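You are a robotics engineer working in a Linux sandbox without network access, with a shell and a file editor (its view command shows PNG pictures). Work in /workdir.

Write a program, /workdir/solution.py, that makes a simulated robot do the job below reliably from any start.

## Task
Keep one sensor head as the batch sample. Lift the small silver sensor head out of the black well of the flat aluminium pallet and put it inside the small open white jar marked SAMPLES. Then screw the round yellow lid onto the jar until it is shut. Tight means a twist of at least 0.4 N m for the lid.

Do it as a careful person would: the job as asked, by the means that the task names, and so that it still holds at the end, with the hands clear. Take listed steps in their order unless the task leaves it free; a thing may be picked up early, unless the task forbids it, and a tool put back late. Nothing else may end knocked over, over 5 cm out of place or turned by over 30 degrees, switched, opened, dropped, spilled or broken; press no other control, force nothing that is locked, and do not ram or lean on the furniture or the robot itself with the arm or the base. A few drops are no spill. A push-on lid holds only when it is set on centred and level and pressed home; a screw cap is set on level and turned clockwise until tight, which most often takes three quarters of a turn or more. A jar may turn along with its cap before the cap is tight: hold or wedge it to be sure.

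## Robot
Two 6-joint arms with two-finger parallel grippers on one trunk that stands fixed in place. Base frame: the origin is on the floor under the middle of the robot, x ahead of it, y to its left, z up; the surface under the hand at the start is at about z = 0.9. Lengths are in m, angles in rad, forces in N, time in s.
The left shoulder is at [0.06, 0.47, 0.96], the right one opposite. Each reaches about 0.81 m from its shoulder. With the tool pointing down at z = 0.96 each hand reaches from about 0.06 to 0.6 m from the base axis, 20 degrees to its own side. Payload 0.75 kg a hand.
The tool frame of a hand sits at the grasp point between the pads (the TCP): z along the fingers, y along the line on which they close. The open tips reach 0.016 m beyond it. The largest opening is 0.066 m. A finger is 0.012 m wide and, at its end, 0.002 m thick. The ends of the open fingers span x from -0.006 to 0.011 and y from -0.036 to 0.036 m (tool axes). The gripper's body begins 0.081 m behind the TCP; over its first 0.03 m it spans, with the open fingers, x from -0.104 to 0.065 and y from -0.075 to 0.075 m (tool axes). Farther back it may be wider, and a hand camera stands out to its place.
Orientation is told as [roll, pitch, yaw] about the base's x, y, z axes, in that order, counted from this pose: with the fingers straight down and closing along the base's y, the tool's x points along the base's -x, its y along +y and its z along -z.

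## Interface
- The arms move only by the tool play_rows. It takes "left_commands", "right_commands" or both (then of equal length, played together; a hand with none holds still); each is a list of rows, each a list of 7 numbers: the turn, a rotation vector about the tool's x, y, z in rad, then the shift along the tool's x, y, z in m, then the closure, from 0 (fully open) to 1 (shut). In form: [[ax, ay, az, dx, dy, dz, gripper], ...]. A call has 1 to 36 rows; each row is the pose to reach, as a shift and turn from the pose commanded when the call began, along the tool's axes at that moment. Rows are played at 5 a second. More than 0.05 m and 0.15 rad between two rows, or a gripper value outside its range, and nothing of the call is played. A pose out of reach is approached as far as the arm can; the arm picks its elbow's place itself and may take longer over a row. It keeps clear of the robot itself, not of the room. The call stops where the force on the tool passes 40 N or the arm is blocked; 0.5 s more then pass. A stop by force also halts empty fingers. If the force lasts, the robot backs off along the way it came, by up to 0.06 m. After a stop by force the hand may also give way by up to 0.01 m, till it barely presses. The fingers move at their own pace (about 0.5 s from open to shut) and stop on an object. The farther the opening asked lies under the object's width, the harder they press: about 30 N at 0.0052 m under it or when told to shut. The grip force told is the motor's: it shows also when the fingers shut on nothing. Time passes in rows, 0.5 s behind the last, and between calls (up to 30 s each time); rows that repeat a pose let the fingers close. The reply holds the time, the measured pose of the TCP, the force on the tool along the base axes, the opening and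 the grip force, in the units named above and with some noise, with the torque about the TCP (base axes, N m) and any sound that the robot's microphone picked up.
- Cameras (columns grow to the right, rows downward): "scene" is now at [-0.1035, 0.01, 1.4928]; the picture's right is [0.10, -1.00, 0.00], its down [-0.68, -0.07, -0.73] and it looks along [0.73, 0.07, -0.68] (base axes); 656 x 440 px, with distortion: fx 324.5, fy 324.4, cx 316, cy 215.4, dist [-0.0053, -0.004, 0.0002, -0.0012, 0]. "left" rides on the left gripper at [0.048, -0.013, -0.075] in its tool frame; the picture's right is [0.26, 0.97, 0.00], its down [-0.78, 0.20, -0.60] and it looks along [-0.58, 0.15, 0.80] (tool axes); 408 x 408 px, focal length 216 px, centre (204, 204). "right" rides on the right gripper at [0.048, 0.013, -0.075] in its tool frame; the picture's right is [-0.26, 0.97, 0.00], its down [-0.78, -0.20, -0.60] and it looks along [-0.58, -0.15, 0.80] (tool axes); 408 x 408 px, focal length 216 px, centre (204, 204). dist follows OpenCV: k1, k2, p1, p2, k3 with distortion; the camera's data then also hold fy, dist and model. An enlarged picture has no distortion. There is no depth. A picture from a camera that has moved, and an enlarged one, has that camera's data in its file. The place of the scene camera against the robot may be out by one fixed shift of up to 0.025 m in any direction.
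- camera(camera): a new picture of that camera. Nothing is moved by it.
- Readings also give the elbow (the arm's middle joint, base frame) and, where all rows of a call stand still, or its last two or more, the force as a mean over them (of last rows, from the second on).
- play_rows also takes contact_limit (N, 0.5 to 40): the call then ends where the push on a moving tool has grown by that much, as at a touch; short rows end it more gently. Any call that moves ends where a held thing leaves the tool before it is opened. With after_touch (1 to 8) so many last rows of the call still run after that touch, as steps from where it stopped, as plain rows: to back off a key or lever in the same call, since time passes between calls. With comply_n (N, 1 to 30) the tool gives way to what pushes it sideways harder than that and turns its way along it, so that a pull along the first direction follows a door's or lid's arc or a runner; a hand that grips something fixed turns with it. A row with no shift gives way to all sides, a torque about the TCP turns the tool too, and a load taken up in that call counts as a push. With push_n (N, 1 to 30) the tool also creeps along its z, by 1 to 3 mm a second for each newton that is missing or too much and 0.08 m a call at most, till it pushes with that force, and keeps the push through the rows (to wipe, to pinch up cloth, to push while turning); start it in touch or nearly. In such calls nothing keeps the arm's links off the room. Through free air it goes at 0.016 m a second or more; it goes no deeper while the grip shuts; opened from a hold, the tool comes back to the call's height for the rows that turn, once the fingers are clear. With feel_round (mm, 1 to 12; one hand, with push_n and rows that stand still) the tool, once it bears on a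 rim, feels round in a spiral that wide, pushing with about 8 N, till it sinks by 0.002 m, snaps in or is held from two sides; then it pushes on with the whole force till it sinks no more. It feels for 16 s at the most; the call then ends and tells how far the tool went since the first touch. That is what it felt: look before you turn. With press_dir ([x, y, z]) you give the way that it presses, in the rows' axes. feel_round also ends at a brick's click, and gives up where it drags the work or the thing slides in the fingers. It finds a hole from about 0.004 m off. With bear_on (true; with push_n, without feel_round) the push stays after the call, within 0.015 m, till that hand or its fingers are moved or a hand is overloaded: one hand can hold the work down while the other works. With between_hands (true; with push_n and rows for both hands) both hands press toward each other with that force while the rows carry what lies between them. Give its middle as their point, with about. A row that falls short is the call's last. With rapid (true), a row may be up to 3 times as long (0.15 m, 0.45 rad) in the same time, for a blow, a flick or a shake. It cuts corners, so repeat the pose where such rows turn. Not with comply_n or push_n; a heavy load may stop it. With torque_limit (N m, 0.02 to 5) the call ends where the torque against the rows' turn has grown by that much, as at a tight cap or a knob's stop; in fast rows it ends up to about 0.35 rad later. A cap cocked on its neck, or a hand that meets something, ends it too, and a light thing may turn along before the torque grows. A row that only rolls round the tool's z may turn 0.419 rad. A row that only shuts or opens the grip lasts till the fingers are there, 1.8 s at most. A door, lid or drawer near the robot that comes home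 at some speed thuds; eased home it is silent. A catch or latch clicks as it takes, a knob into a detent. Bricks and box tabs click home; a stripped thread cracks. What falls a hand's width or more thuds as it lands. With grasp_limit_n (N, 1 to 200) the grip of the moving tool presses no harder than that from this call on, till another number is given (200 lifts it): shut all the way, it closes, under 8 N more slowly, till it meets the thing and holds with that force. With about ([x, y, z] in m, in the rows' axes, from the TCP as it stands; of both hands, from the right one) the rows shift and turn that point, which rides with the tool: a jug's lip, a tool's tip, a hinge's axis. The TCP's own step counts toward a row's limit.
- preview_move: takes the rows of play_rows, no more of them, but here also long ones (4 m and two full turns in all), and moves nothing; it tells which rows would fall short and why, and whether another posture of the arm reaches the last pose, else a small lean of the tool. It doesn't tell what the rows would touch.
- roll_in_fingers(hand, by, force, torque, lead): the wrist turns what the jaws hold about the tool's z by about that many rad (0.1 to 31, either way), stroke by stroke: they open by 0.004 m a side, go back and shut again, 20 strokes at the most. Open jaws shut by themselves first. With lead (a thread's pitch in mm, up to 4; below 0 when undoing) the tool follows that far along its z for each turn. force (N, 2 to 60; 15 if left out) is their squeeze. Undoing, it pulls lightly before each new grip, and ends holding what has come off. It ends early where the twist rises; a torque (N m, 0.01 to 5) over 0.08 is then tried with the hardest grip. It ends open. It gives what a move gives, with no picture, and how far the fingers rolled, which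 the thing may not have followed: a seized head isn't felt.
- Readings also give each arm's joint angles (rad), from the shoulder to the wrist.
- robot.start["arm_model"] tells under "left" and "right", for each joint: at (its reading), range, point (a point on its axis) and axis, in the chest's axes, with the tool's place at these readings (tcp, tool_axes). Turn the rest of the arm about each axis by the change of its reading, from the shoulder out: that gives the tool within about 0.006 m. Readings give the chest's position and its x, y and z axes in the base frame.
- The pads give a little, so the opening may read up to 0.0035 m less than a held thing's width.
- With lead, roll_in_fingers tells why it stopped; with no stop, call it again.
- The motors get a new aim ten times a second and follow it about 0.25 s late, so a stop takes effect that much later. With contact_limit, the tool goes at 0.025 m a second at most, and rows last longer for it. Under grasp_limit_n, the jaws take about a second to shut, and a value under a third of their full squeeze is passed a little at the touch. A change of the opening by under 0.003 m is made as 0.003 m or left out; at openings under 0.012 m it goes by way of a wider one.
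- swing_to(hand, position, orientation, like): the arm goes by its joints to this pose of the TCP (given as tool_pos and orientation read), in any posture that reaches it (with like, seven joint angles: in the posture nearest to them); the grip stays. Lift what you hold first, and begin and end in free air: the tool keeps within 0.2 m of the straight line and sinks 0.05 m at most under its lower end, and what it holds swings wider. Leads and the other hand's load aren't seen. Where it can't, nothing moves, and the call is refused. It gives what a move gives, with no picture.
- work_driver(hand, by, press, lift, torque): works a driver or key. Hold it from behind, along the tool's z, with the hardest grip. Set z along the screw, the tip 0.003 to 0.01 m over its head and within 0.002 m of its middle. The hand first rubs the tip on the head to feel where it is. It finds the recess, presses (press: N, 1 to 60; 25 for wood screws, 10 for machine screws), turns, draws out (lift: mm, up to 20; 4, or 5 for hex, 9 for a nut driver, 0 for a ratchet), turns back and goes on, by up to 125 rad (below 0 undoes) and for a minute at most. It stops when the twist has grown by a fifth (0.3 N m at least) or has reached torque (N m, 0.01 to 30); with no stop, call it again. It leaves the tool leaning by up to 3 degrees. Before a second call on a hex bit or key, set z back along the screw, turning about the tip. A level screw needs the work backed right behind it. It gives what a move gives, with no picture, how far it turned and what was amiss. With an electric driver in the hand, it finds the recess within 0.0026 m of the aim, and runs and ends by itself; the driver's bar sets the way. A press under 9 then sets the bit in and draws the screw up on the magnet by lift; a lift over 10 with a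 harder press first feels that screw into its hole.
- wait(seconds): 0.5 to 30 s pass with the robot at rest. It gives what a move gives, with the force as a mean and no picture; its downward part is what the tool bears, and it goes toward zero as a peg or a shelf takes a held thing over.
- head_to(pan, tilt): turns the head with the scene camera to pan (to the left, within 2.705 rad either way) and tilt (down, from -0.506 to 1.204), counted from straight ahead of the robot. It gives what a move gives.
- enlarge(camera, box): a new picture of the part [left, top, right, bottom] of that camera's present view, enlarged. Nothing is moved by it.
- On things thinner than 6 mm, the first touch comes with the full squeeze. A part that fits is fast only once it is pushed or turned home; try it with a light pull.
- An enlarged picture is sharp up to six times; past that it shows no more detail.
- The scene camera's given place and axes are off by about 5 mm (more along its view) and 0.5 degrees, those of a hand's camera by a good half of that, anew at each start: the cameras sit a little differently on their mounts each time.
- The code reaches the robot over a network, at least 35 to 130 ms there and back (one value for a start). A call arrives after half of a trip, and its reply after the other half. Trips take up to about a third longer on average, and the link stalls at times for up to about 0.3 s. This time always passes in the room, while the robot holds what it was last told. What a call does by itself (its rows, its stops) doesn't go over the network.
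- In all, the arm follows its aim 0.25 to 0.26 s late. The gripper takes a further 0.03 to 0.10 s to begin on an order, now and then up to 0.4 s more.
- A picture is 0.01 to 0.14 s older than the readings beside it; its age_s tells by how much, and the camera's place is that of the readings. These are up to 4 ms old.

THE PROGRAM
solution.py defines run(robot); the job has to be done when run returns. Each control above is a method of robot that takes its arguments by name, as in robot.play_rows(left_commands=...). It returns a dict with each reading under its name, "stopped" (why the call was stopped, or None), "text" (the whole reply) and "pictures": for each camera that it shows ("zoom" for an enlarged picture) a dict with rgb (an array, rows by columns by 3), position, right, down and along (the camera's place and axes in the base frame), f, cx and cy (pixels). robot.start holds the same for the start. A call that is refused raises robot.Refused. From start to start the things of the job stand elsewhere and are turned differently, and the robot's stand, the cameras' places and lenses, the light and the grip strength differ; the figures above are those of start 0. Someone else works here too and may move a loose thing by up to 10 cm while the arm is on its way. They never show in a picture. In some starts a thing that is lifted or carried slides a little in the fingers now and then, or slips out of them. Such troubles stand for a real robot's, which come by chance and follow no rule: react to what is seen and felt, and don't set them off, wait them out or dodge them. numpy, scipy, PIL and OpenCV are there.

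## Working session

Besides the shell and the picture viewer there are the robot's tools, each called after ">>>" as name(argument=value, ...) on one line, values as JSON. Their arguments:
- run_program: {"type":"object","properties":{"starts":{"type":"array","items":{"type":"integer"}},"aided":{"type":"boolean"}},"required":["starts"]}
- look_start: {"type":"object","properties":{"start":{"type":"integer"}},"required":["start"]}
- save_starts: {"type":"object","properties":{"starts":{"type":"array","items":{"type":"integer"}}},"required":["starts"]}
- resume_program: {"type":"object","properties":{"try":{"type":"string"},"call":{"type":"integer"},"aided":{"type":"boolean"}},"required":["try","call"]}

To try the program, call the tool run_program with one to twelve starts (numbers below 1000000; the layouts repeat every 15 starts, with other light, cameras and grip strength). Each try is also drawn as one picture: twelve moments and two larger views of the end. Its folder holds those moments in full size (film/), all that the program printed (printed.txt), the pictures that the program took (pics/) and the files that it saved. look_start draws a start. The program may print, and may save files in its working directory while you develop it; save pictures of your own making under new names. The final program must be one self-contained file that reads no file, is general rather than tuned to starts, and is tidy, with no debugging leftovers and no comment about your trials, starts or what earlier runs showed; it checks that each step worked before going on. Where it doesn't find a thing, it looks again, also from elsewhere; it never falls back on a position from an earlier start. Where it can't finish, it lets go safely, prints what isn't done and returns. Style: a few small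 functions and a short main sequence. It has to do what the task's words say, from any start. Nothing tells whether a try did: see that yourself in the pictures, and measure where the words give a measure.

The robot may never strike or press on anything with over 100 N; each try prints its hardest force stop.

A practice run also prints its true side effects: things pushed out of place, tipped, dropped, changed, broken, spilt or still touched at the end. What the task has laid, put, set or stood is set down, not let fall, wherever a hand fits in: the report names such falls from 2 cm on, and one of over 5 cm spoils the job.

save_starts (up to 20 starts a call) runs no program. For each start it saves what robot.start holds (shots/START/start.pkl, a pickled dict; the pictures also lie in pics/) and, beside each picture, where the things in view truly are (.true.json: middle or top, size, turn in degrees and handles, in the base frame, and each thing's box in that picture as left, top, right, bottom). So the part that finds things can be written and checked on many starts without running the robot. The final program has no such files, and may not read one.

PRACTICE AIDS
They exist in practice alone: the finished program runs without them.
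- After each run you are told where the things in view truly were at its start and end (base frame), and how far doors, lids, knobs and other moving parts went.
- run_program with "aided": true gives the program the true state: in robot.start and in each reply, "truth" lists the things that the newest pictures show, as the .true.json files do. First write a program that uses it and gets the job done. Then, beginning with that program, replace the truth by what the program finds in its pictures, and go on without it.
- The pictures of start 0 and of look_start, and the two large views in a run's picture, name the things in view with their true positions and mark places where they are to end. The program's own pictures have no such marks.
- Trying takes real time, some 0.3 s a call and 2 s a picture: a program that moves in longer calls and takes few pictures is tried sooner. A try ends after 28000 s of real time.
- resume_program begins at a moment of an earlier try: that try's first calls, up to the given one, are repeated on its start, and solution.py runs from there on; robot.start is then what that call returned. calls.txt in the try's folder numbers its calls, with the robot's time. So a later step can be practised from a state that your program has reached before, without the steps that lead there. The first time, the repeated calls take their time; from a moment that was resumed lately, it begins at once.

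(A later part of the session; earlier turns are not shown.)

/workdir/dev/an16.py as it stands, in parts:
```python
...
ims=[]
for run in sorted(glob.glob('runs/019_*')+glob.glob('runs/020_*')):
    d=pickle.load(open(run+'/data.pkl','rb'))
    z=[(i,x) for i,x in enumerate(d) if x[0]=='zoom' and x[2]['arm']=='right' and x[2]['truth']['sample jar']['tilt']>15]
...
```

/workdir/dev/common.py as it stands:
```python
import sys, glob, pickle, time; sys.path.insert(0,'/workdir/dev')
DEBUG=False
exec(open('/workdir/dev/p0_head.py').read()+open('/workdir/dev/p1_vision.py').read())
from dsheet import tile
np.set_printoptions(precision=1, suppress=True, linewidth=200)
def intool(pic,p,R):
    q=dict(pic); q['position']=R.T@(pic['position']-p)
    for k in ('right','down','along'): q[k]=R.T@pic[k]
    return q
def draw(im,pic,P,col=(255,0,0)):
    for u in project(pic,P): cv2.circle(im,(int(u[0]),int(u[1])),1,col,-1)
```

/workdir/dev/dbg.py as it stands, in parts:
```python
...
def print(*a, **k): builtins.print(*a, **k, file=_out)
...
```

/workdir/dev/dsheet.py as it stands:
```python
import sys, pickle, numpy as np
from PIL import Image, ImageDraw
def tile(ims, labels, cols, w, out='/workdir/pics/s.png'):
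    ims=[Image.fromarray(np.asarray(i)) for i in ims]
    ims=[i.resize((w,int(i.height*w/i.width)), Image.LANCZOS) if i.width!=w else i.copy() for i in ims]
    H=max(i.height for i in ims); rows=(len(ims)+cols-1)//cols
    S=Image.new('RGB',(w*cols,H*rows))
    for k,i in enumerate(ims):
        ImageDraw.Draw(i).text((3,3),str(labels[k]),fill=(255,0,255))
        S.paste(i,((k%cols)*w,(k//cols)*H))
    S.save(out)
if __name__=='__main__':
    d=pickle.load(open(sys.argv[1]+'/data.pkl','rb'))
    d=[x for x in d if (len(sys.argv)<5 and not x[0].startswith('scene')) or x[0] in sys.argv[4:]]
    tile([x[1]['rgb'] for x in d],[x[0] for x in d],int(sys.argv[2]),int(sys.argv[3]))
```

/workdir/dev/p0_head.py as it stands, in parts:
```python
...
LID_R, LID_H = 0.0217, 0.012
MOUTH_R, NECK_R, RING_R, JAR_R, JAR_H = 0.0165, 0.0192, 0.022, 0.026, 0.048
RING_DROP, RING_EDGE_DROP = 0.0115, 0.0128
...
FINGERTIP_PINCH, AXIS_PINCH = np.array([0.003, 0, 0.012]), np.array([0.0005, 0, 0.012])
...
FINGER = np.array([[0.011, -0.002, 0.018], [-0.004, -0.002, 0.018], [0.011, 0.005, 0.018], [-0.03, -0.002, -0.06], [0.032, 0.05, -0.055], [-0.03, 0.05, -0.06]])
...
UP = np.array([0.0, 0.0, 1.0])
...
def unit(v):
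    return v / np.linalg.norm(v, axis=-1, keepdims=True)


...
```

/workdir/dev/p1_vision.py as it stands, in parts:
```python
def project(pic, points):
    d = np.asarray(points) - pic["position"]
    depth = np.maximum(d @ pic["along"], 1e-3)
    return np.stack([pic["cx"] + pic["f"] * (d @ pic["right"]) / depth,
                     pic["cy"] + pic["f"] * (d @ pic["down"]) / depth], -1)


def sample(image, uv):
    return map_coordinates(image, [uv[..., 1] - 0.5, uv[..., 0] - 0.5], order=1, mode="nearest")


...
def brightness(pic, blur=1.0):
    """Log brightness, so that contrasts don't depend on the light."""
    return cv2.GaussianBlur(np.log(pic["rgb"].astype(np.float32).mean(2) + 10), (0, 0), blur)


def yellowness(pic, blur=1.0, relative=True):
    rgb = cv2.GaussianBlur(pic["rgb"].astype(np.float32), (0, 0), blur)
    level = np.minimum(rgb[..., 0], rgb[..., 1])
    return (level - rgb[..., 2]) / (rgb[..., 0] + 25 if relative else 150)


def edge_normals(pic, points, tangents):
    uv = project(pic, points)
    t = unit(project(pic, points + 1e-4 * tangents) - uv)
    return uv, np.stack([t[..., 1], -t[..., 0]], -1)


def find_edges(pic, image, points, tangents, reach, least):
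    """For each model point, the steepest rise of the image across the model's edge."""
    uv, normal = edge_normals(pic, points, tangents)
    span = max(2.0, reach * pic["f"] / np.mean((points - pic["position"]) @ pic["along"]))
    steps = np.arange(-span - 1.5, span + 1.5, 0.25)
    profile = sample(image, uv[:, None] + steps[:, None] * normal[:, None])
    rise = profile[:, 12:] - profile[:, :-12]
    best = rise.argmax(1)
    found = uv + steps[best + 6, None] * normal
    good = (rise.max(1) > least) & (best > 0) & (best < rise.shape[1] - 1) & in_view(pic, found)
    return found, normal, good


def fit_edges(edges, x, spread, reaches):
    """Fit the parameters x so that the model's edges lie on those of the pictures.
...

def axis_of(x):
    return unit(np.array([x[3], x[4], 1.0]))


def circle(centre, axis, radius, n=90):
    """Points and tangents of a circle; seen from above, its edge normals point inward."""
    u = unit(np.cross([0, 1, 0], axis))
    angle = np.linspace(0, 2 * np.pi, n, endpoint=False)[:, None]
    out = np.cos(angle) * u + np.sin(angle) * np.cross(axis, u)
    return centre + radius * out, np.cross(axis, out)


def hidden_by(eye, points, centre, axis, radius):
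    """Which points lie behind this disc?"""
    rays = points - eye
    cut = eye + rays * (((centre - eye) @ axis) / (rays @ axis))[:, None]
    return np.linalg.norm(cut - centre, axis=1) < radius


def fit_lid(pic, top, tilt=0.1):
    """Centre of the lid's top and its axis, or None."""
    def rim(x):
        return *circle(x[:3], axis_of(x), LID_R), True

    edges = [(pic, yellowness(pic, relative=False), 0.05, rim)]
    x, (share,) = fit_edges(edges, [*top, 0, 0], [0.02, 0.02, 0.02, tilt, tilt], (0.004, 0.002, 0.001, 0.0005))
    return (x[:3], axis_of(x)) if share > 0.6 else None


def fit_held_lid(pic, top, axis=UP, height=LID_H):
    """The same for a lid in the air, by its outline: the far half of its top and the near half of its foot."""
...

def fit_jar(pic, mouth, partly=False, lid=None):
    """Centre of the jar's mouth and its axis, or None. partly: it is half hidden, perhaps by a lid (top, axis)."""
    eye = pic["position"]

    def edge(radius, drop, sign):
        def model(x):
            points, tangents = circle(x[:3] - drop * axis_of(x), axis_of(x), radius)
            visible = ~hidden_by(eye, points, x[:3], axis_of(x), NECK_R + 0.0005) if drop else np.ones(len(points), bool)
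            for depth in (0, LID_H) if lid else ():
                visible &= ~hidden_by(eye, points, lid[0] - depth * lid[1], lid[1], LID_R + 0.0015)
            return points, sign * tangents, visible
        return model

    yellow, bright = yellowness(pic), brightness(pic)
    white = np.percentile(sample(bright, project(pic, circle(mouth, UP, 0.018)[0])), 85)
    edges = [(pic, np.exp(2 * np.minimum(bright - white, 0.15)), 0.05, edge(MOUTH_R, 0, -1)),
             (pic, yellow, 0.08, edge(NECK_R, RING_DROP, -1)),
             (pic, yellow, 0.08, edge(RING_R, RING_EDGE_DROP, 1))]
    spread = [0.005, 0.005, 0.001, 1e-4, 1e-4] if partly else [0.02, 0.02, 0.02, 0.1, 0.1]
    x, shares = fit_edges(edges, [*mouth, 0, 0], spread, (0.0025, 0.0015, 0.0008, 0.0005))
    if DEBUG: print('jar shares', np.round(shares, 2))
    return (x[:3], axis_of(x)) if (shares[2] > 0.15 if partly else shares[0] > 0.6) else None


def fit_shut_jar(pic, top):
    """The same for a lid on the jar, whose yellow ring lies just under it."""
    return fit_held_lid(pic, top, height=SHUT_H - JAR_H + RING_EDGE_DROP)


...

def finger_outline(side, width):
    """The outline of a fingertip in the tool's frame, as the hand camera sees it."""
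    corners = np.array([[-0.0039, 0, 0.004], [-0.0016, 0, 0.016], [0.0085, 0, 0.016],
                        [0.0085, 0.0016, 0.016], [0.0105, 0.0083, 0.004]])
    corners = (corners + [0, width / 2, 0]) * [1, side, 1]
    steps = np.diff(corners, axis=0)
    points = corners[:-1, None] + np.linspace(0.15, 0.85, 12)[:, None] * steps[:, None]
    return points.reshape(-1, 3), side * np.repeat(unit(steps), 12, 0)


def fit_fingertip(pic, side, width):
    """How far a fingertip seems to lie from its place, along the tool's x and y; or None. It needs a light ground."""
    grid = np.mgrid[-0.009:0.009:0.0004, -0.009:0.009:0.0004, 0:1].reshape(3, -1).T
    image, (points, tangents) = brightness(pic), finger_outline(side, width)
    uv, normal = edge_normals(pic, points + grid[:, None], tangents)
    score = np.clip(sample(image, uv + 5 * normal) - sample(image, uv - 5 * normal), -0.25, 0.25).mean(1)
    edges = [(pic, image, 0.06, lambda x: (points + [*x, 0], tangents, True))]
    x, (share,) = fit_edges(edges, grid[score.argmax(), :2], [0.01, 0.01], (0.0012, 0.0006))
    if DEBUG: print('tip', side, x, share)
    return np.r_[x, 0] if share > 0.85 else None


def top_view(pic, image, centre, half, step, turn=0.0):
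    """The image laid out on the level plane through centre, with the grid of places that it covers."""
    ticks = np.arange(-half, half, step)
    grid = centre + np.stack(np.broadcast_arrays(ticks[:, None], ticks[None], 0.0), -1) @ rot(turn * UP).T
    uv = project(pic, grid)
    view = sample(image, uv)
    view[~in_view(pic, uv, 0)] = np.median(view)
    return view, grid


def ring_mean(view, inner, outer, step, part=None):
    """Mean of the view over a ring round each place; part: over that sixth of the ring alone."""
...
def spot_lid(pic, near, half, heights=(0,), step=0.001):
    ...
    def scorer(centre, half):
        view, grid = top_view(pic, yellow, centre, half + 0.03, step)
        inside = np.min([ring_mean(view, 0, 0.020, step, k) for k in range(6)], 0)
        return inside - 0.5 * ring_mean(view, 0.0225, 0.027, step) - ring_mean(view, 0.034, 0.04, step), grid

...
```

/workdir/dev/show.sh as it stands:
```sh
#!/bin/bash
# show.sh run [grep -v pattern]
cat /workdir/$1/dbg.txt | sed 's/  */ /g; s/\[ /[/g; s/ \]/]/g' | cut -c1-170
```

```bash
cd /workdir; cat > dev/an17.py <<'E'
import sys,pickle; sys.path.insert(0,'/workdir/dev')
from common import *
ims=[];lab=[]
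for run,arm,side,n in [('022_start17','right',-1,2),('022_start30','left',1,2),('022_start33','left',1,2),('022_start34','left',1,1),('022_start34','right',-1,1)]:
    d=pickle.load(open('runs/'+run+'/data.pkl','rb'))
    z=[(i,x) for i,x in enumerate(d) if x[0]=='zoom' and x[2]['arm']==arm and abs(((x[2]['near']-x[2]['place'])@x[2]['facing'])[1]-side*0.035)<1e-6]
    for i,x in z[:n]:
        pic=intool(x[1],x[2]['place'],x[2]['facing']); w=x[2]['width']
        grid = np.mgrid[-0.009:0.009:0.0004, -0.009:0.009:0.0004, 0:1].reshape(3, -1).T
        image, (points, tangents) = brightness(pic), finger_outline(side, w)
        uv, normal = edge_normals(pic, points + grid[:, None], tangents)
        score = np.clip(sample(image, uv + 5 * normal) - sample(image, uv - 5 * normal), -0.25, 0.25).mean(1)
        edges = [(pic, image, 0.06, lambda x: (points + [*x, 0], tangents, True))]
        xx, (share,) = fit_edges(edges, grid[score.argmax(), :2], [0.01, 0.01], (0.0012, 0.0006))
        im=pic['rgb'].copy(); draw(im,pic,points+[*xx,0]); ims.append(im); lab.append(f'{run} {arm} {share:.2f}')
tile(ims,lab,4,380)
E
python dev/an17.py
```

```text
(no output)
```

View /workdir/pics/s.png

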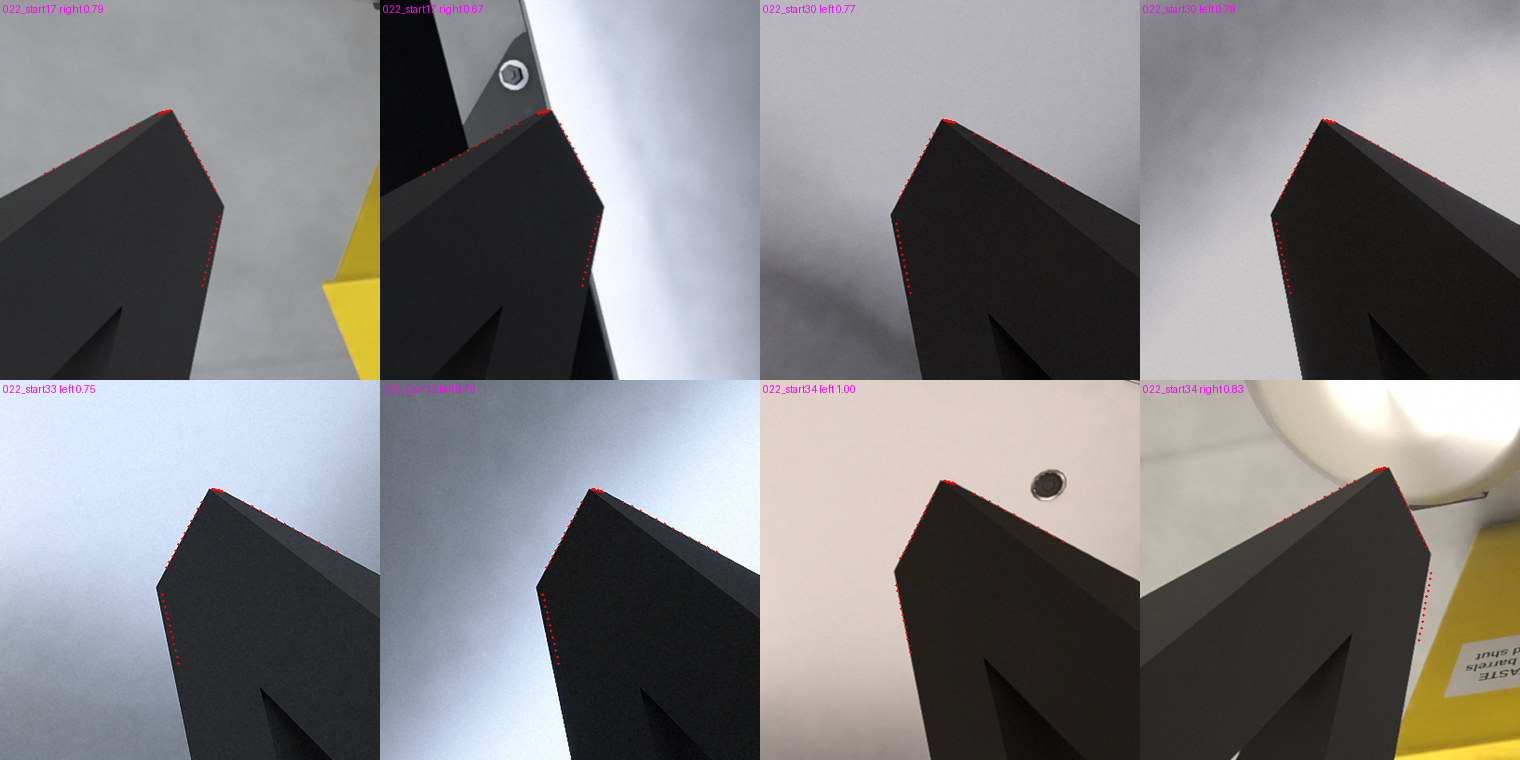

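```bash
cd /workdir; python - <<'E'
s=open('dev/p1_vision.py').read()
a=s.index('def finger_outline'); b=s.index('def top_view')
s=s[:a]+'''def finger_outline(side, width):
    """The three long edges of a fingertip in the tool's frame, as the hand camera sees it."""
    corners = np.array([[-0.0039, 0, 0.004], [-0.0016, 0, 0.016], [0.0085, 0, 0.016], [0.0085, 0.0016, 0.016], [0.0105, 0.0083, 0.004]])
    corners = (corners + [0, width / 2, 0]) * [1, side, 1]
    starts, steps = corners[[0, 1, 3]], np.diff(corners, axis=0)[[0, 1, 3]]
    points = starts[:, None] + np.linspace(0.1, 0.9, 12)[:, None] * steps[:, None]
    return points.reshape(-1, 3), side * np.repeat(unit(steps), 12, 0)


def fit_fingertip(pic, side, width):
    """How far a fingertip seems to lie from its place, along the tool's x and y; or None. It needs a light ground."""
    grid = np.mgrid[-0.009:0.009:0.0004, -0.009:0.009:0.0004, 0:1].reshape(3, -1).T
    image, (points, tangents) = brightness(pic), finger_outline(side, width)
    uv, normal = edge_normals(pic, points + grid[:, None], tangents)
    score = np.clip(sample(image, uv + 5 * normal) - sample(image, uv - 5 * normal), -0.25, 0.25).mean(1)
    edges = [(pic, image, 0.06, lambda x: (points + x, tangents, True))]
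    x, (share,) = fit_edges(edges, grid[score.argmax()], [0.02] * 3, (0.002, 0.0012, 0.0006))
    sight = [0.0035, side * width / 2, 0.016] + x - pic["position"]
    if DEBUG: print('tip', side, x, share)
    return x - sight * x[2] / sight[2] if share > 0.9 and abs(x[2]) < 0.016 else None


'''+s[b:]
open('dev/p1_vision.py','w').write(s)
E
cat > dev/an15.py <<'E'
import sys,pickle; sys.path.insert(0,'/workdir/dev')
from common import *
import common
np.set_printoptions(precision=2)
for run in sys.argv[1:]:
  d=pickle.load(open(run+'/data.pkl','rb'))
  for arm in ('left','right'):
    out=[]
    for side in (-1,1):
        z=[(i,x) for i,x in enumerate(d) if x[0]=='zoom' and x[2]['arm']==arm and abs(((x[2]['near']-x[2]['place'])@x[2]['facing'])[1]-side*0.0345)<0.00051 and abs(((x[2]['near']-x[2]['place'])@x[2]['facing'])[2]-0.0125)<0.0016]
        r=[fit_fingertip(intool(x[1],x[2]['place'],x[2]['facing']),side,x[2]['width']) for i,x in z[:16]]
        g=np.array([a[:2]*1000 for a in r if a is not None])
        out.append(f"{''.join('.' if a is None else 'x' for a in r):16s} {np.median(g,0) if len(g) else ''} ±{np.abs(g-np.median(g,0)).max() if len(g) else 0:.2f}")
    print(run[5:],arm[0],' | '.join(out))
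E
python dev/an15.py runs/022_* runs/020_*
```

```text
022_start17 l x                [ 1.5  -2.37] ±0.00 | x                [ 0.64 -1.31] ±0.00
022_start17 r x.x...x...x.x.x. [-0.29 -3.01] ±0.24 | x                [0.71 1.16] ±0.00
022_start19 l x                [0.72 2.46] ±0.00 | x                [-0.25  2.02] ±0.00
022_start19 r x                [1.24 1.3 ] ±0.00 | x                [ 1.91 -0.37] ±0.00
022_start30 l x                [-0.58 -3.58] ±0.00 | xxxxxxxxx.x.x.x. [-1.53  0.47] ±0.21
022_start30 r x                [-2.98 -1.5 ] ±0.00 | x                [-2.46  1.78] ±0.00
022_start31 l x                [2.62 0.39] ±0.00 | x                [2.31 2.04] ±0.00
022_start31 r x                [-1.32  0.27] ±0.00 | x                [-1.03  2.1 ] ±0.00
022_start32 l x                [ 1.96 -0.69] ±0.00 | x                [ 1.57 -0.77] ±0.00
022_start32 r x                [0.69 1.  ] ±0.00 | x                [1.69 0.21] ±0.00
022_start33 l x                [ 0.63 -2.81] ±0.00 | xxxxxxxxx.x.x... [0.06 2.32] ±0.15
022_start33 r x                [0.58 0.07] ±0.00 | x                [ 1.45 -0.63] ±0.00
022_start34 l x                [ 0.8  -0.78] ±0.00 | x                [ 0.59 -0.64] ±0.00
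022_start34 r x.x.xxx.x.x.x.x. [1.42 5.14] ±0.31 | xxxxxxxxxxxxxxxx [1.57 1.23] ±0.17
022_start35 l x                [-2.03 -0.88] ±0.00 | x                [-2.11  0.93] ±0.00
022_start35 r x                [ 2.42 -1.54] ±0.00 | xxxx             [ 3.47 -2.98] ±0.27
020_start17 l xxxxxxxxx.x.xxxx [ 1.14 -2.33] ±0.31 | .x...x...x.x.x.x [ 0.3  -1.12] ±0.15
020_start17 r .                 ±0.00 | x                [0.31 1.06] ±0.00
020_start19 l xxxxxxxxxxxx     [0.38 2.29] ±0.10 | .x...x...x.x     [-0.47  1.86] ±0.13
020_start19 r .x..             [1.18 1.29] ±0.00 | xxxx             [ 1.94 -0.37] ±0.08
020_start24 l xx               [1.68 3.02] ±0.07 | .x               [0.99 1.99] ±0.00
020_start24 r ..                ±0.00 | xx               [0.1  2.91] ±0.18
020_start6 l xx               [2.39 3.2 ] ±0.04 | .x               [ 2.23 -0.1 ] ±0.00
020_start6 r ..                ±0.00 | xx               [-3.    1.27] ±0.03
```

```bash
cd /workdir; dev/show.sh runs/022_start19 | grep -B22 -A14 '^sunk' | cut -c1-140; python - <<'E'
import pickle
for r in ('19','35'):
    d=pickle.load(open(f'runs/022_start{r}/data.pkl','rb'))
    k=[i for i,x in enumerate(d) if x[0]=='zoom' and x[2]['truth']['sample jar']['centre'][2]>0.927]
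    print(r,k[:3], d[k[0]][2]['truth']['sample jar']['centre'])
E
```

```text
held shares [np.float64(0.4666666666666667), np.float64(0.26666666666666666)]
held [0.0008 -0.0002 0.0104] [0.022 -0.0063 -0.9997]
 mv l t=108 to [0.3898 0.058 0.9841] err [0.5 1.2 -3.9] rot [7. 7. -3.] lead [4 -7 -10 -1 -1 8] el 0.84 Fz -9.4 w 0.0421
 nd err [0.5 -0.2 -2.1] step [-8. 5. -0.] lead [3 -55 1 4 -6 5] q5 1.66 Fz -9.4
jar shares [0. 0.24 0.38]
off [0.0002 0.0003 0.0217]
 nd err [-0.7 -1. -2.1] step [3. 0. -0.] lead [2 -13 4 1 -8 5] q5 1.66 Fz -4.3
 nd err [1.3 0.2 -1.3] step [-0. -6. 0.] lead [2 -15 5 -1 -8 4] q5 1.66 Fz 0.4
 nd err [-0.8 0.4 0.3] step [0. 6. 3.] lead [0 -14 3 7 -3 2] q5 1.66 Fz -4.2
 nd err [0.3 1.1 0.1] step [0. -2. -4.] lead [0 -15 4 -2 -7 3] q5 1.67 Fz 2.7
 nd err [0.2 0.7 -0.1] step [0. 5. -4.] lead [0 -17 7 6 -12 3] q5 1.67 Fz 1.0
 nd err [0.2 -1.6 -0.5] step [-0. 3. -2.] lead [0 -16 5 3 -4 3] q5 1.67 Fz 7.3
 nd err [0.3 0.1 -0.7] step [-0. -4. 7.] lead [-1 -15 2 0 2 1] q5 1.66 Fz 3.6
jar shares [0. 0.16 0.36]
off [0.0004 0.0002 0.0161]
 nd err [0.1 0.8 0.6] step [5. 3. -0.] lead [0 -4 -2 5 3 2] q5 1.66 Fz 6.1
 nd err [-0.7 0.9 -0.2] step [6. 3. -0.] lead [0 -4 -7 2 5 4] q5 1.66 Fz 2.3
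 nd err [-0.2 -0.3 -0.3] step [4. 0. -6.] lead [-1 -7 -7 2 -4 1] q5 1.66 Fz 0.2
 nd err [1. -1.6 1.8] step [4. -0. 0.] lead [-1 -3 -8 2 5 2] q5 1.65 Fz 8.3
 nd err [0.9 -1.3 3.9] step [8. -0. 10.] lead [0 2 -10 1 12 2] q5 1.64 Fz 15.1
 nd err [0.9 -1.3 6.3] step [12. -0. 8.] lead [0 5 -11 1 10 2] q5 1.64 Fz 10.6
 nd err [0.8 -0.8 8.8] step [17. -0. 8.] lead [0 5 -1 2 -1 2] q5 1.64 Fz -1.7
sunk 0.0042
 TRUE lid {'centre': [0.39, 0.059, 0.949], 'yaw': -10.0, 'tilt': 1, 'foot_top_z': [0.942, 0.955]}
 TRUE sample jar {'centre': [0.39, 0.059, 0.924], 'yaw': -153.0, 'tilt': 1, 'foot_top_z': [0.9, 0.949]}
 mv l t=125 to [0.39 0.0572 0.9803] err [0.2 -0.5 1.9] rot [0. 0. 3.] lead [0 -59 3 2 -8 -3] el 0.78 Fz -9.1 w 0.0421
jar shares [0. 0. 0.3]
off [0.0002 -0.0001 0.0094]
TROUBLE: the lid doesn't go onto the neck
 TRUE lid {'centre': [0.39, 0.059, 0.963], 'yaw': -10.0, 'tilt': 1, 'foot_top_z': [0.957, 0.97]}
 TRUE sample jar {'centre': [0.389, 0.059, 0.939], 'yaw': -153.0, 'tilt': 1, 'foot_top_z': [0.914, 0.963]}
 TRUE sensor head {'centre': [0.391, 0.059, 0.924], 'yaw': -98.0, 'tilt': 1, 'foot_top_z': [0.919, 0.929]}
== start_lid 126
 mv l t=128 to [0.3642 0.1351 1.0166] err [-1.3 0.6 10.9] rot [-11. -18. 0.] lead [-6 -37 4 10 -9 -9] el 1.77 Fz 2.4 w 0.0421
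jar score 0.0023995994
lid score 0.48761398
 mv l t=130 to [0.4089 0.1331 1.0166] err [-1.6 3.4 -4.] rot [4. 7. 9.] lead [-3 -1 -16 0 0 2] el 1.67 Fz -5.7 w 0.0421
19 [48, 56, 59] [0.389, 0.059, 0.939]
35 [49, 59, 68] [0.335, 0.093, 0.937]
```

```bash
cd /workdir; cat > dev/an18.py <<'E'
import sys,pickle,re; sys.path.insert(0,'/workdir/dev')
from common import *
np.set_printoptions(precision=1)
src=open('dev/p1_vision.py').read()
a=src.index('def fit_jar'); b=src.index('def fit_shut_jar')
exec(src[a:b].replace('def fit_jar','def fit_jar_z').replace("points, tangents = circle(x[:3] - drop * axis_of(x), axis_of(x), radius)","x=np.r_[x[:2],mouth[2],0,0]; points, tangents = circle(x[:3] - drop * axis_of(x), axis_of(x), radius)").replace("return (x[:3], axis_of(x)) if","return (np.r_[x[:2],mouth[2]], axis_of(x)) if"))
for run in sorted(glob.glob('runs/019_*')+glob.glob('runs/020_*')+glob.glob('runs/022_*')):
    d=pickle.load(open(run+'/data.pkl','rb'))
    z=[(i,x) for i,x in enumerate(d) if x[0]=='zoom' and x[2]['arm']=='left' and 0.04<x[2]['width']<0.046 and x[2]['facing'][2,2]<-0.99]
    mouth=None; out=[]
    for i,x in z:
        e=x[2]; rel=(e['near']-e['place'])@e['facing']
        if np.allclose(rel,[0,0,0.007],atol=1e-6):
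            f=fit_held_lid(x[1],e['near'],-e['facing'][:,2]); 
            if f: foot=(f[0]-LID_H*f[1]-e['place'])@e['facing']; out.append('foot %s'%(foot*1000))
        elif rel[0]>0.025 and rel[2]<0.065:
            f=fit_jar(x[1],e['near']); mouth=f and f[0]
            if out: print(run[5:],*out); out=[]
        elif abs(rel[0])<0.01 and mouth is not None and e['truth']['sample jar']['centre'][2]<0.926:
            lid = e['place'] + e['facing'] @ (foot - [0, 0, LID_H]), -e['facing'][:, 2]
            f=fit_jar(x[1],mouth,True,lid); g=fit_jar_z(x[1],mouth,True,lid)
            out.append(f"| {f and (f[0]-mouth)*1000} {g and (g[0]-mouth)[:2]*1000}")
    if out: print(run[5:],*out)
E
python dev/an18.py | sed 's/  */ /g; s/\[ /[/g; s/ \]/]/g' | cut -c1-200; grep '^sunk' runs/019_*/dbg.txt runs/020_*/dbg.txt | cut -c6- | sed 's/.dbg.txt:sunk//' | paste -sd' '
```

```text
019_start16 foot [0.6 0.7 19.] | [-0.7 0.3 -0.8] [-0.7 0.2] | [-0.6 0.2 -1.] [-0.5 0.]
019_start24 foot [2. 0.4 21.2] | [-0.1 0.5 -0.7] [-0.1 0.3] | [-0.1 0.5 -0.8] [0. 0.4]
019_start3 foot [-0. 0. 19.9] | [-1.2 -0.6 -0.] [-1.2 -0.6] | [-1.4 -0.5 -0.1] [-1.4 -0.6]
019_start6 foot [-1.7 -0.2 18.3] | [-4.1 -1.2 -0.1] [-4.1 -1.2] | [-4.8 -0.7 -1.5] None | [-5.8 0.8 -1.3] [-5.7 0.5]
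019_start6 foot [-1.9 -0.1 18.4] | [-4.6 -1.1 0.] [-4.6 -1.1] | [-5.1 -0.6 0.1] [-5.1 -0.6]
019_start6 foot [-2.7 -0.1 18.2]
019_start6 foot [0.5 -0. 16.5] | [-3.6 -1.5 0.1] [-3.6 -1.5] | [-3.6 -0.8 0.1] [-3.6 -0.8] | [-3.6 -1.1 0.2] [-3.6 -1.1] | [-3.8 -1.2 0.3] [-3.9 -1.2] | [-4.1 -0.9 -0.4] [-4.1 -1.]
020_start17 foot [0.1 0.3 18.4] | [1.7 0.3 -0.4] [1.8 0.2] | [1.6 0.1 -1.6] [1.8 -0.2]
020_start19 foot [1.2 0.2 18.2] | [0.4 -0.3 0.2] [0.4 -0.2] | [-0.1 -0.6 0.2] [-0.1 -0.5] | [-0.3 -0.2 -0.8] [-0.2 -0.3] | [0.2 -0.5 -0.4] [0.2 -0.6]
020_start19 foot [1.1 0.2 18.4] | [0.5 -0.4 0.3] [0.5 -0.4] | [0.4 -0.3 -0.2] [0.5 -0.3] | [0.5 -0.1 -0.3] [0.6 -0.2]
020_start19 foot [1.8 0.1 17.6] | [0.6 -0.4 0.3] [0.6 -0.4] | [0.6 -0.1 0.1] [0.6 -0.1]
020_start24 foot [0.6 0.2 16.7] | [0.3 -0.2 -0.5] [0.3 -0.3] | [-0.1 -0.2 -1.] [0. -0.4]
020_start6 foot [0.4 0.1 19.] | [-3.9 -1.1 0.3] [-3.9 -1.1] | [-4. -0.9 0.] [-4. -0.9]
022_start19 foot [0.6 -0.1 22.4] | [0.2 -0.3 0.2] [0.1 -0.3] | [0.1 -0.3 0.3] [0. -0.3]
022_start31 foot [-0.6 -0.2 19.] | [-0.8 0. -0.2] [-0.8 0.] | [-0.6 0.2 -0.4] [-0.5 0.1] | [-0.6 0.4 -1.2] [-0.5 0.1] | [-1. 0.2 -1.4] [-0.8 -0.1] | [-1.4 0.9 -1.2] [-1.2 0.6]
022_start34 foot [0.9 -0.3 17.2] | [-0.2 -0.3 -0.5] [-0.1 -0.4] | [-0.6 -0.2 -0.4] [-0.5 -0.3]
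022_start35 foot [0. -0. 18.2] | [1.7 0.4 -1.] [1.8 0.1] | [1.5 0.5 -0.9] [1.6 0.3] | [1.7 0.6 -1.3] [1.9 0.3] | [1.4 0.7 -1.] [1.6 0.4] | [1.5 0.8 -1.] [1.7 0.5]
019_start16 0.0059 019_start24 0.0059 019_start3 0.0067 019_start6 -0.0000 019_start6 0.0031 019_start6 0.0067 020_start17 0.0044 020_start19 0.0013 020_start19 0.0027 020_start19 0.0069 020_start24 0.0048 020_start6 0.0070
```

```bash
cd /workdir; dev/show.sh runs/022_start32 | grep -v '^ nd\|TRUE lid' | sed -n '28,62p' | cut -c1-140; echo; dev/show.sh runs/022_start32 | grep -v '^ nd\|TRUE lid' | grep -B14 -A4 "hasn't landed" | cut -c1-140;  echo; dev/show.sh runs/022_start35 | grep -B7 -A6 '^shift' | cut -c1-140 | head -34
```

```text
sight right sensor head [0.4712 -0.0422 0.931] axis [-0.0872 -0.9962 0.] rel [-0.0062 0.0054 -0.0504]
 mv r t=25 to [0.4704 -0.0506 0.9541] err [-0.4 1.3 -4.7] rot [-3. 9. -1.] lead [2 -52 4 1 -4 -8] el 1.07 Fz 1.6 w 0.036
head score 0.92 [0.0006 -0.0001 0.]
sight right sensor head [0.4718 -0.0423 0.931] axis [-0.0872 -0.9962 0.] rel [0.0013 0.0088 -0.023]
 mv r t=29 to [0.471 -0.0506 0.9431] err [0.5 -1.7 -3.1] rot [-7. -2. 4.] lead [-3 -7 0 9 -3 -2] el 1.10 Fz 7.0 w 0.036
 mv r t=38 to [0.4719 -0.051 0.995] err [0.4 -0.3 2.6] rot [4. -6. 4.] lead [1 -48 -17 -4 2 9] el 0.96 Fz -9.3 w 0.0118
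 mv r t=40 to [0.3205 0.0466 1.02] err [1.6 -1.5 1.8] rot [1. -1. -4.] lead [5 -45 0 -2 -4 7] el 1.17 Fz 4.7 w 0.0118
jar score 1.0
jar shares [1. 0.44 0.57]
sight right jar [0.3276 0.1292 0.9543] axis [0.0051 0.0023 1.] rel [0.0055 0.0841 -0.0675]
 mv r t=43 to [0.3232 0.0672 0.9738] err [-1.6 0.7 2.] rot [-0. -0. 2.] lead [2 -5 3 11 -8 -8] el 1.34 Fz 6.8 w 0.0118
jar shares [1. 0.46 0.57]
sight right jar [0.329 0.1294 0.9553] axis [0.0057 -0.0002 1.] rel [0.006 0.0626 -0.0186]
 mv r t=46 to [0.3283 0.1194 0.9785] err [-0.6 -0.9 1.1] rot [3. 1. -5.] lead [2 4 -29 -1 9 4] el 1.03 Fz -5.4 w 0.0118
jar shares [0.16 0. 0.01]
TROUBLE: the jar has been moved
 TRUE sample jar {'centre': [0.321, 0.133, 0.924], 'yaw': -148.0, 'tilt': 0, 'foot_top_z': [0.9, 0.948]}
 TRUE sensor head {'centre': [0.326, 0.133, 0.962], 'yaw': -90.0, 'tilt': 11, 'foot_top_z': [0.955, 0.969]}
== bag_head 52
 mv r t=52 to [0.3285 0.1191 0.9973] err [1. 1.9 5.8] rot [7. -4. 1.] lead [2 -48 -7 3 -10 -1] el 0.92 Fz -9.7 w 0.0118
 mv r t=54 to [0.3231 0.0475 1.0222] err [3.3 1. 0.7] rot [13. -9. -2.] lead [1 -48 0 0 7 6] el 1.15 Fz 3.6 w 0.0118
jar score 1.0
jar shares [1. 0.44 0.56]
sight right jar [0.3274 0.1295 0.9546] axis [-0.0065 -0.0008 1.] rel [0.001 0.081 -0.0683]
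overreach right jar -0.0174
 mv r t=57 to [0.323 0.0674 0.9741] err [1.1 0.7 -4.3] rot [-5. 2. -2.] lead [2 -6 3 12 -10 -9] el 1.34 Fz 6.0 w 0.0118
jar shares [1. 0.46 0.57]
sight right jar [0.3292 0.1293 0.9557] axis [0.0069 0.0011 1.] rel [0.0068 0.0616 -0.0195]
 mv r t=60 to [0.3285 0.1193 0.9789] err [-0.4 -2.8 -4.4] rot [-12. 5. -2.] lead [3 -5 -19 3 5 6] el 1.02 Fz -4.3 w 0.0118
jar shares [0.24 0. 0.02]
TROUBLE: the jar has been moved
 TRUE sample jar {'centre': [0.321, 0.133, 0.924], 'yaw': -148.0, 'tilt': 0, 'foot_top_z': [0.9, 0.948]}
 TRUE sensor head {'centre': [0.326, 0.133, 0.961], 'yaw': -90.0, 'tilt': 11, 'foot_top_z': [0.954, 0.968]}
== bag_head 68
 mv r t=66 to [0.3283 0.1184 0.9977] err [1.4 1.9 1.4] rot [8. -7. -0.] lead [1 -47 -12 0 1 7] el 0.95 Fz 3.2 w 0.0118

jar shares [1. 0.46 0.56]
sight right jar [0.3292 0.1291 0.9553] axis [0.0058 0.0007 1.] rel [0.007 0.0615 -0.0228]
 mv r t=113 to [0.3285 0.1191 0.9785] err [0. -1. -3.4] rot [0. -1. 5.] lead [3 -5 -21 -4 6 11] el 1.03 Fz -4.7 w 0.0118
jar shares [0.32 0.08 0.18]
head score 0.69 [-0.0003 -0.0007 0.]
held head [0.0008 -0.0002 -0.002]
 TRUE sensor head {'centre': [0.325, 0.135, 0.951], 'yaw': -90.0, 'tilt': 12, 'foot_top_z': [0.944, 0.958]}
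 TRUE sample jar {'centre': [0.321, 0.133, 0.924], 'yaw': -148.0, 'tilt': 0, 'foot_top_z': [0.9, 0.948]}
 mv r t=127 to [0.3284 0.1191 1.0025] err [0.1 1.2 -0.7] rot [-1. 14. -6.] lead [2 -56 -6 0 -4 -2] el 0.94 Fz -10.1 w 0.0168
jar shares [0.37 0. 0.2]
jar score 1.0
jar shares [1. 0.08 0.58]
sight right jar [0.3248 0.1284 0.9557] axis [0.0073 0.0012 1.] rel [-0.0048 0.0075 -0.0511]
head score 0.39 [0.0056 0.007 -0.016]
TROUBLE: the sensor head hasn't landed in the jar
 TRUE sample jar {'centre': [0.322, 0.132, 0.924], 'yaw': -148.0, 'tilt': 0, 'foot_top_z': [0.9, 0.948]}
 TRUE sensor head {'centre': [0.323, 0.142, 0.91], 'yaw': -95.0, 'tilt': 90, 'foot_top_z': [0.904, 0.917]}
== bag_head 144
 mv r t=132 to [0.3193 0.0464 1.0227] err [1.5 -1.3 5.2] rot [10. -10. 5.] lead [-1 -46 1 -2 -1 -2] el 1.16 Fz 3.3 w 0.0659

jar score 0.023419233
lid score 0.29720536
 mv l t=251 to [0.5597 0.2808 1.015] err [-0.4 -2. -12.2] rot [10. 26. 1.] lead [0 -44 3 6 -6 -5] el 1.40 Fz 3.4 w 0.0426
jar score 0.64754856
jar shares [0.99 0. 0.1]
sight left jar [0.5502 0.297 0.9668] axis [-0.0115 0.0155 0.9998] rel [-0.0091 0.0182 -0.036]
overreach left jar 0.2431
shift jar [-0.085 -0.2 0.] left
 mv l t=257 to [0.411 0.1519 0.9985] err [2.7 -0.5 1.6] rot [-6. -6. 5.] lead [3 -7 -10 -2 1 -7] el 1.19 Fz -7.8 w 0.0426
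 mv l t=260 to [0.411 0.1519 0.9225] err [4.4 1.3 8.4] rot [-13. -20. -4.] lead [9 8 7 2 -2 3] el 1.39 Fz 16.7 w 0.0426
 mv l t=261 to [0.411 0.1519 0.9225] err [4.3 1.4 8.3] rot [-13. -20. 3.] lead [16 24 10 10 6 12] el 1.39 Fz 19.2 w 0.0426
 mv l t=262 to [0.411 0.1519 0.9225] err [4. 1.4 8.3] rot [-11. -19. 10.] lead [21 35 13 15 9 6] el 1.39 Fz 24.4 w 0.0426
 nd err [3.3 1. 8.3] step [17. 19. 0.] lead [21 36 15 29 5 5] q5 1.30 Fz 17.6
 nd err [2.8 0.6 8.2] step [18. 15. 0.] lead [21 37 15 27 5 3] q5 1.30 Fz 25.5
--
jar shares [0.51 0. 0.48]
lid score 0.39118248
 mv l t=362 to [0.4813 0.4018 1.0338] err [-0.8 -1.3 2.2] rot [0. -3. -1.] lead [-7 -34 8 9 -8 -8] el 1.82 Fz 5.2 w 0.0659
jar score 0.3494642
jar shares [0.76 0. 0.03]
sight left jar [0.5378 0.3089 0.953] axis [-0.0775 0.1241 0.9892] rel [0.0573 -0.0916 -0.083]
overreach left jar 0.2431
shift jar [-0.2 -0.18 0.] left
 mv l t=364 to [0.4737 0.3602 1.02] err [-0.6 -0.5 -0.5] rot [4. 2. -2.] lead [0 -33 8 15 -8 -11] el 1.95 Fz 2.6 w 0.0659
jar score 0.4200736
jar shares [0.73 0. 0.03]
sight left jar [0.5379 0.3039 0.9544] axis [-0.0449 -0.0157 0.9989] rel [0.0648 -0.0558 -0.0651]
 mv l t=366 to [0.4887 0.3432 1.0396] err [-1.2 0.4 1.2] rot [-7. -0. 2.] lead [4 -4 -13 -4 1 6] el 1.67 Fz -7.2 w 0.0659
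jar shares [0.76 0. 0.04]
```

```bash
cd /workdir; python - <<'E'
s=open('dev/p1_vision.py').read()
s=s.replace('''    rise = profile[:, 12:] - profile[:, :-12]
''','''    rise = np.nan_to_num(profile[:, 12:] - profile[:, :-12])
''')
s=s.replace('''def axis_of(x):''','''def search_edges(edges, x, half):
    """x with its first two parameters changed, by up to half, so that the model meets as much edge as it can."""
    grid, score = np.mgrid[-half:half:0.0004, -half:half:0.0004, 0:1].reshape(3, -1).T, 0
    for pic, image, least, model in edges:
        points, tangents, visible = model(x)
        uv, normal = edge_normals(pic, points + grid[:, None], tangents)
        rise = np.nan_to_num(sample(image, uv + 4 * normal) - sample(image, uv - 4 * normal))
        score = score + (np.clip(rise / (4 * least), -1, 1) * visible).sum(1)
    return np.r_[x[:2] + grid[score.argmax(), :2], x[2:]]


def covered(pic, shapes):
    """Which pixels lie behind these convex shapes?"""
    mask = np.zeros(pic["rgb"].shape[:2], np.uint8)
    for shape in shapes:
        cv2.fillConvexPoly(mask, cv2.convexHull(project(pic, shape).astype(np.int32)), 1)
    return mask > 0


def axis_of(x):''')
a=s.index('def hidden_by'); b=s.index('def fit_lid')
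s=s[:a]+s[b:]
a=s.index('def fit_jar'); b=s.index('def fit_shut_jar')
s=s[:a]+'''def fit_jar(pic, mouth, in_front=()):
    """Centre of the jar's mouth and its axis, or None. in_front: shapes that hide a part of it."""
    def edge(radius, drop, sign):
        def model(x):
            points, tangents = circle(x[:3] - drop * axis_of(x), axis_of(x), radius)
            rays = points - pic["position"]
            level = pic["position"] + rays * (x[2] - pic["position"][2]) / rays[:, 2:]
            return points, sign * tangents, np.linalg.norm(level - x[:3], axis=1) > (NECK_R + 0.0005 if drop else 0)
        return model

    yellow, bright = yellowness(pic), brightness(pic)
    white = np.percentile(sample(bright, project(pic, circle(mouth, UP, 0.018)[0])), 85)
    bright, hidden = np.exp(2 * np.minimum(bright - white, 0.15)), covered(pic, in_front)
    bright[hidden] = yellow[hidden] = np.nan
    edges = [(pic, bright, 0.05, edge(MOUTH_R, 0, -1)), (pic, yellow, 0.08, edge(NECK_R, RING_DROP, -1)),
             (pic, yellow, 0.08, edge(RING_R, RING_EDGE_DROP, 1))]
    x, spread = np.r_[mouth, 0, 0], [0.02, 0.02, 0.02, 0.1, 0.1]
    if in_front:
        x, spread = search_edges(edges, x, 0.008), [0.005, 0.005, 0.001, 1e-4, 1e-4]
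    x, shares = fit_edges(edges, x, spread, (0.0025, 0.0015, 0.0008, 0.0005)[bool(in_front):])
    if DEBUG: print('jar shares', np.round(shares, 2))
    seen = sum(shares) > 0.25 and shares[2] > 0.05 if in_front else shares[0] > 0.6 and shares[2] > 0.25
    return (x[:3], axis_of(x)) if seen else None


'''+s[b:]
a=s.index('    grid = np.mgrid[-0.009:0.009'); b=s.index('    sight = [0.0035, side')
s=s[:a]+'''    points, tangents = finger_outline(side, width)
    edges = [(pic, brightness(pic), 0.06, lambda x: (points + x, tangents, True))]
    x, (share,) = fit_edges(edges, search_edges(edges, np.zeros(3), 0.009), [0.02] * 3, (0.002, 0.0012, 0.0006))
'''+s[b:]
s=s.replace("inside = np.min([ring_mean(view, 0, 0.020, step, k) for k in range(6)], 0)","inside = np.min([ring_mean(view, 0, 0.020, step, k) for k in range(6)] + [ring_mean(view, 0, 0.008, step)], 0)")
open('dev/p1_vision.py','w').write(s)
E
cat > dev/an19.py <<'E'
import sys,pickle,re; sys.path.insert(0,'/workdir/dev')
from common import *
import common
np.set_printoptions(precision=1)
S=[]
_fe=fit_edges
def fe(*a):
    r=_fe(*a); S.append(r[1]); return r
common.fit_edges=fe
ims=[];lab=[]
for run in sorted(glob.glob('runs/019_*')+glob.glob('runs/020_*')+glob.glob('runs/022_*')):
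    d=pickle.load(open(run+'/data.pkl','rb'))
    for i,x in enumerate(d):
        if x[0]!='zoom': continue
        e=x[2]; pinch=e['place']+e['facing']@FINGERTIP_PINCH
        if e['arm']=='right' and 0.008<e['width']<0.014 and np.linalg.norm((pinch-e['near'])[:2])<0.006 and pinch[2]-e['near'][2]>0.008:
            shapes=[e['place']+((FINGER+[0,e['width']/2,0])*[1,s,1])@e['facing'].T for s in (-1,1)]+[circle(pinch,UP,0.013)[0]]
            f=fit_jar(x[1],e['near'],shapes)
            T=e['truth']; tr=np.array(T['sample jar']['centre'])-T['sensor head']['centre']
            print(run[5:],i,f and (f[0]-e['near'])*1000, f and (f[0]-pinch)[:2]*1000,'true',tr[:2]*1000,np.round(S[-1],2).tolist())
            im=x[1]['rgb'].copy(); im[covered(x[1],shapes)]//=2
            if f: draw(im,x[1],circle(f[0],UP,MOUTH_R)[0])
            ims.append(im); lab.append(run[5:])
tile(ims[:18],lab,6,260)
E
python dev/an19.py; python dev/an15.py runs/022_start{17,34,30}
```

```text
019_start16 26 [-1.2  0.8  3.1] [-0.6  0.5] true [0. 0.] [0.21, 0.0, 0.11]
019_start24 29 [-2.5  0.1  0.2] [-1.6 -0.4] true [-1.  0.] [0.3, 0.0, 0.17]
019_start3 24 [-1.4  0.5  0.6] [-1.3  0.3] true [-1. -2.] [0.31, 0.0, 0.17]
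019_start6 25 [0.2 0.4 0.3] [1.1 0.3] true [2. 2.] [0.27, 0.0, 0.18]
020_start17 25 None None true [-5. -3.] [0.09, 0.0, 0.06]
020_start19 21 [-2.4  0.7  0.4] [-2.2 -0.1] true [-2.  1.] [0.29, 0.0, 0.17]
020_start24 41 [-3.   0.4  0.6] [-2.5  0.6] true [-3.  0.] [0.32, 0.0, 0.18]
020_start6 25 [0.8 0.6 0.7] [0.1 0.3] true [0. 1.] [0.34, 0.0, 0.2]
022_start19 27 [-2.4  0.6  0.5] [-1.9  1.1] true [-2.  1.] [0.33, 0.0, 0.19]
022_start19 28 [-2.8  0.7  0.5] [-3.3 -0.1] true [-3. -1.] [0.23, 0.0, 0.17]
022_start31 35 [-0.5  1.2  1.3] [-0.   1.3] true [0. 1.] [0.29, 0.0, 0.19]
022_start32 17 None None true [-5.  0.] [0.18, 0.0, 0.07]
022_start32 24 [-4.5 -0.1  4.1] [-4.3  0.8] true [-5.  0.] [0.21, 0.01, 0.07]
022_start32 31 None None true [-4. -1.] [0.07, 0.0, 0.07]
022_start32 38 None None true [-5.  0.] [0.08, 0.0, 0.06]
022_start32 45 None None true [-4. -1.] [0.08, 0.0, 0.06]
022_start32 52 None None true [-5. -1.] [0.07, 0.02, 0.07]
022_start33 39 [-1.7  0.8  0.8] [-0.2  1.8] true [-1.  0.] [0.32, 0.0, 0.18]
022_start34 292 [-3.   0.5  0.7] [-4.1  0.5] true [-4.  0.] [0.24, 0.0, 0.19]
022_start34 293 [-2.7  0.3  0.7] [-2.4 -0.4] true [-3. -1.] [0.29, 0.0, 0.19]
022_start35 22 [-0.1  0.6  1.4] [-0.8  1.5] true [-1.  2.] [0.36, 0.0, 0.18]
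022_start35 29 None None true [-1.  0.] [0.18, 0.0, 0.07]
022_start17 l x                [ 1.5  -2.37] ±0.00 | x                [ 0.65 -1.31] ±0.00
022_start17 r x.x...x...x.x.x. [-0.29 -3.01] ±0.24 | x                [0.72 1.16] ±0.00
022_start34 l x                [ 0.8  -0.78] ±0.00 | x                [ 0.59 -0.64] ±0.00
022_start34 r xxx.xxx.x.x.x.x. [1.42 5.12] ±0.31 | xxxxxxxxxxxxxxxx [1.57 1.23] ±0.19
022_start30 l x                [-0.58 -3.58] ±0.00 | xxxxxxxxx.x.x.x. [-1.53  0.47] ±0.21
022_start30 r x                [-2.98 -1.5 ] ±0.00 | x                [-2.46  1.78] ±0.00
```

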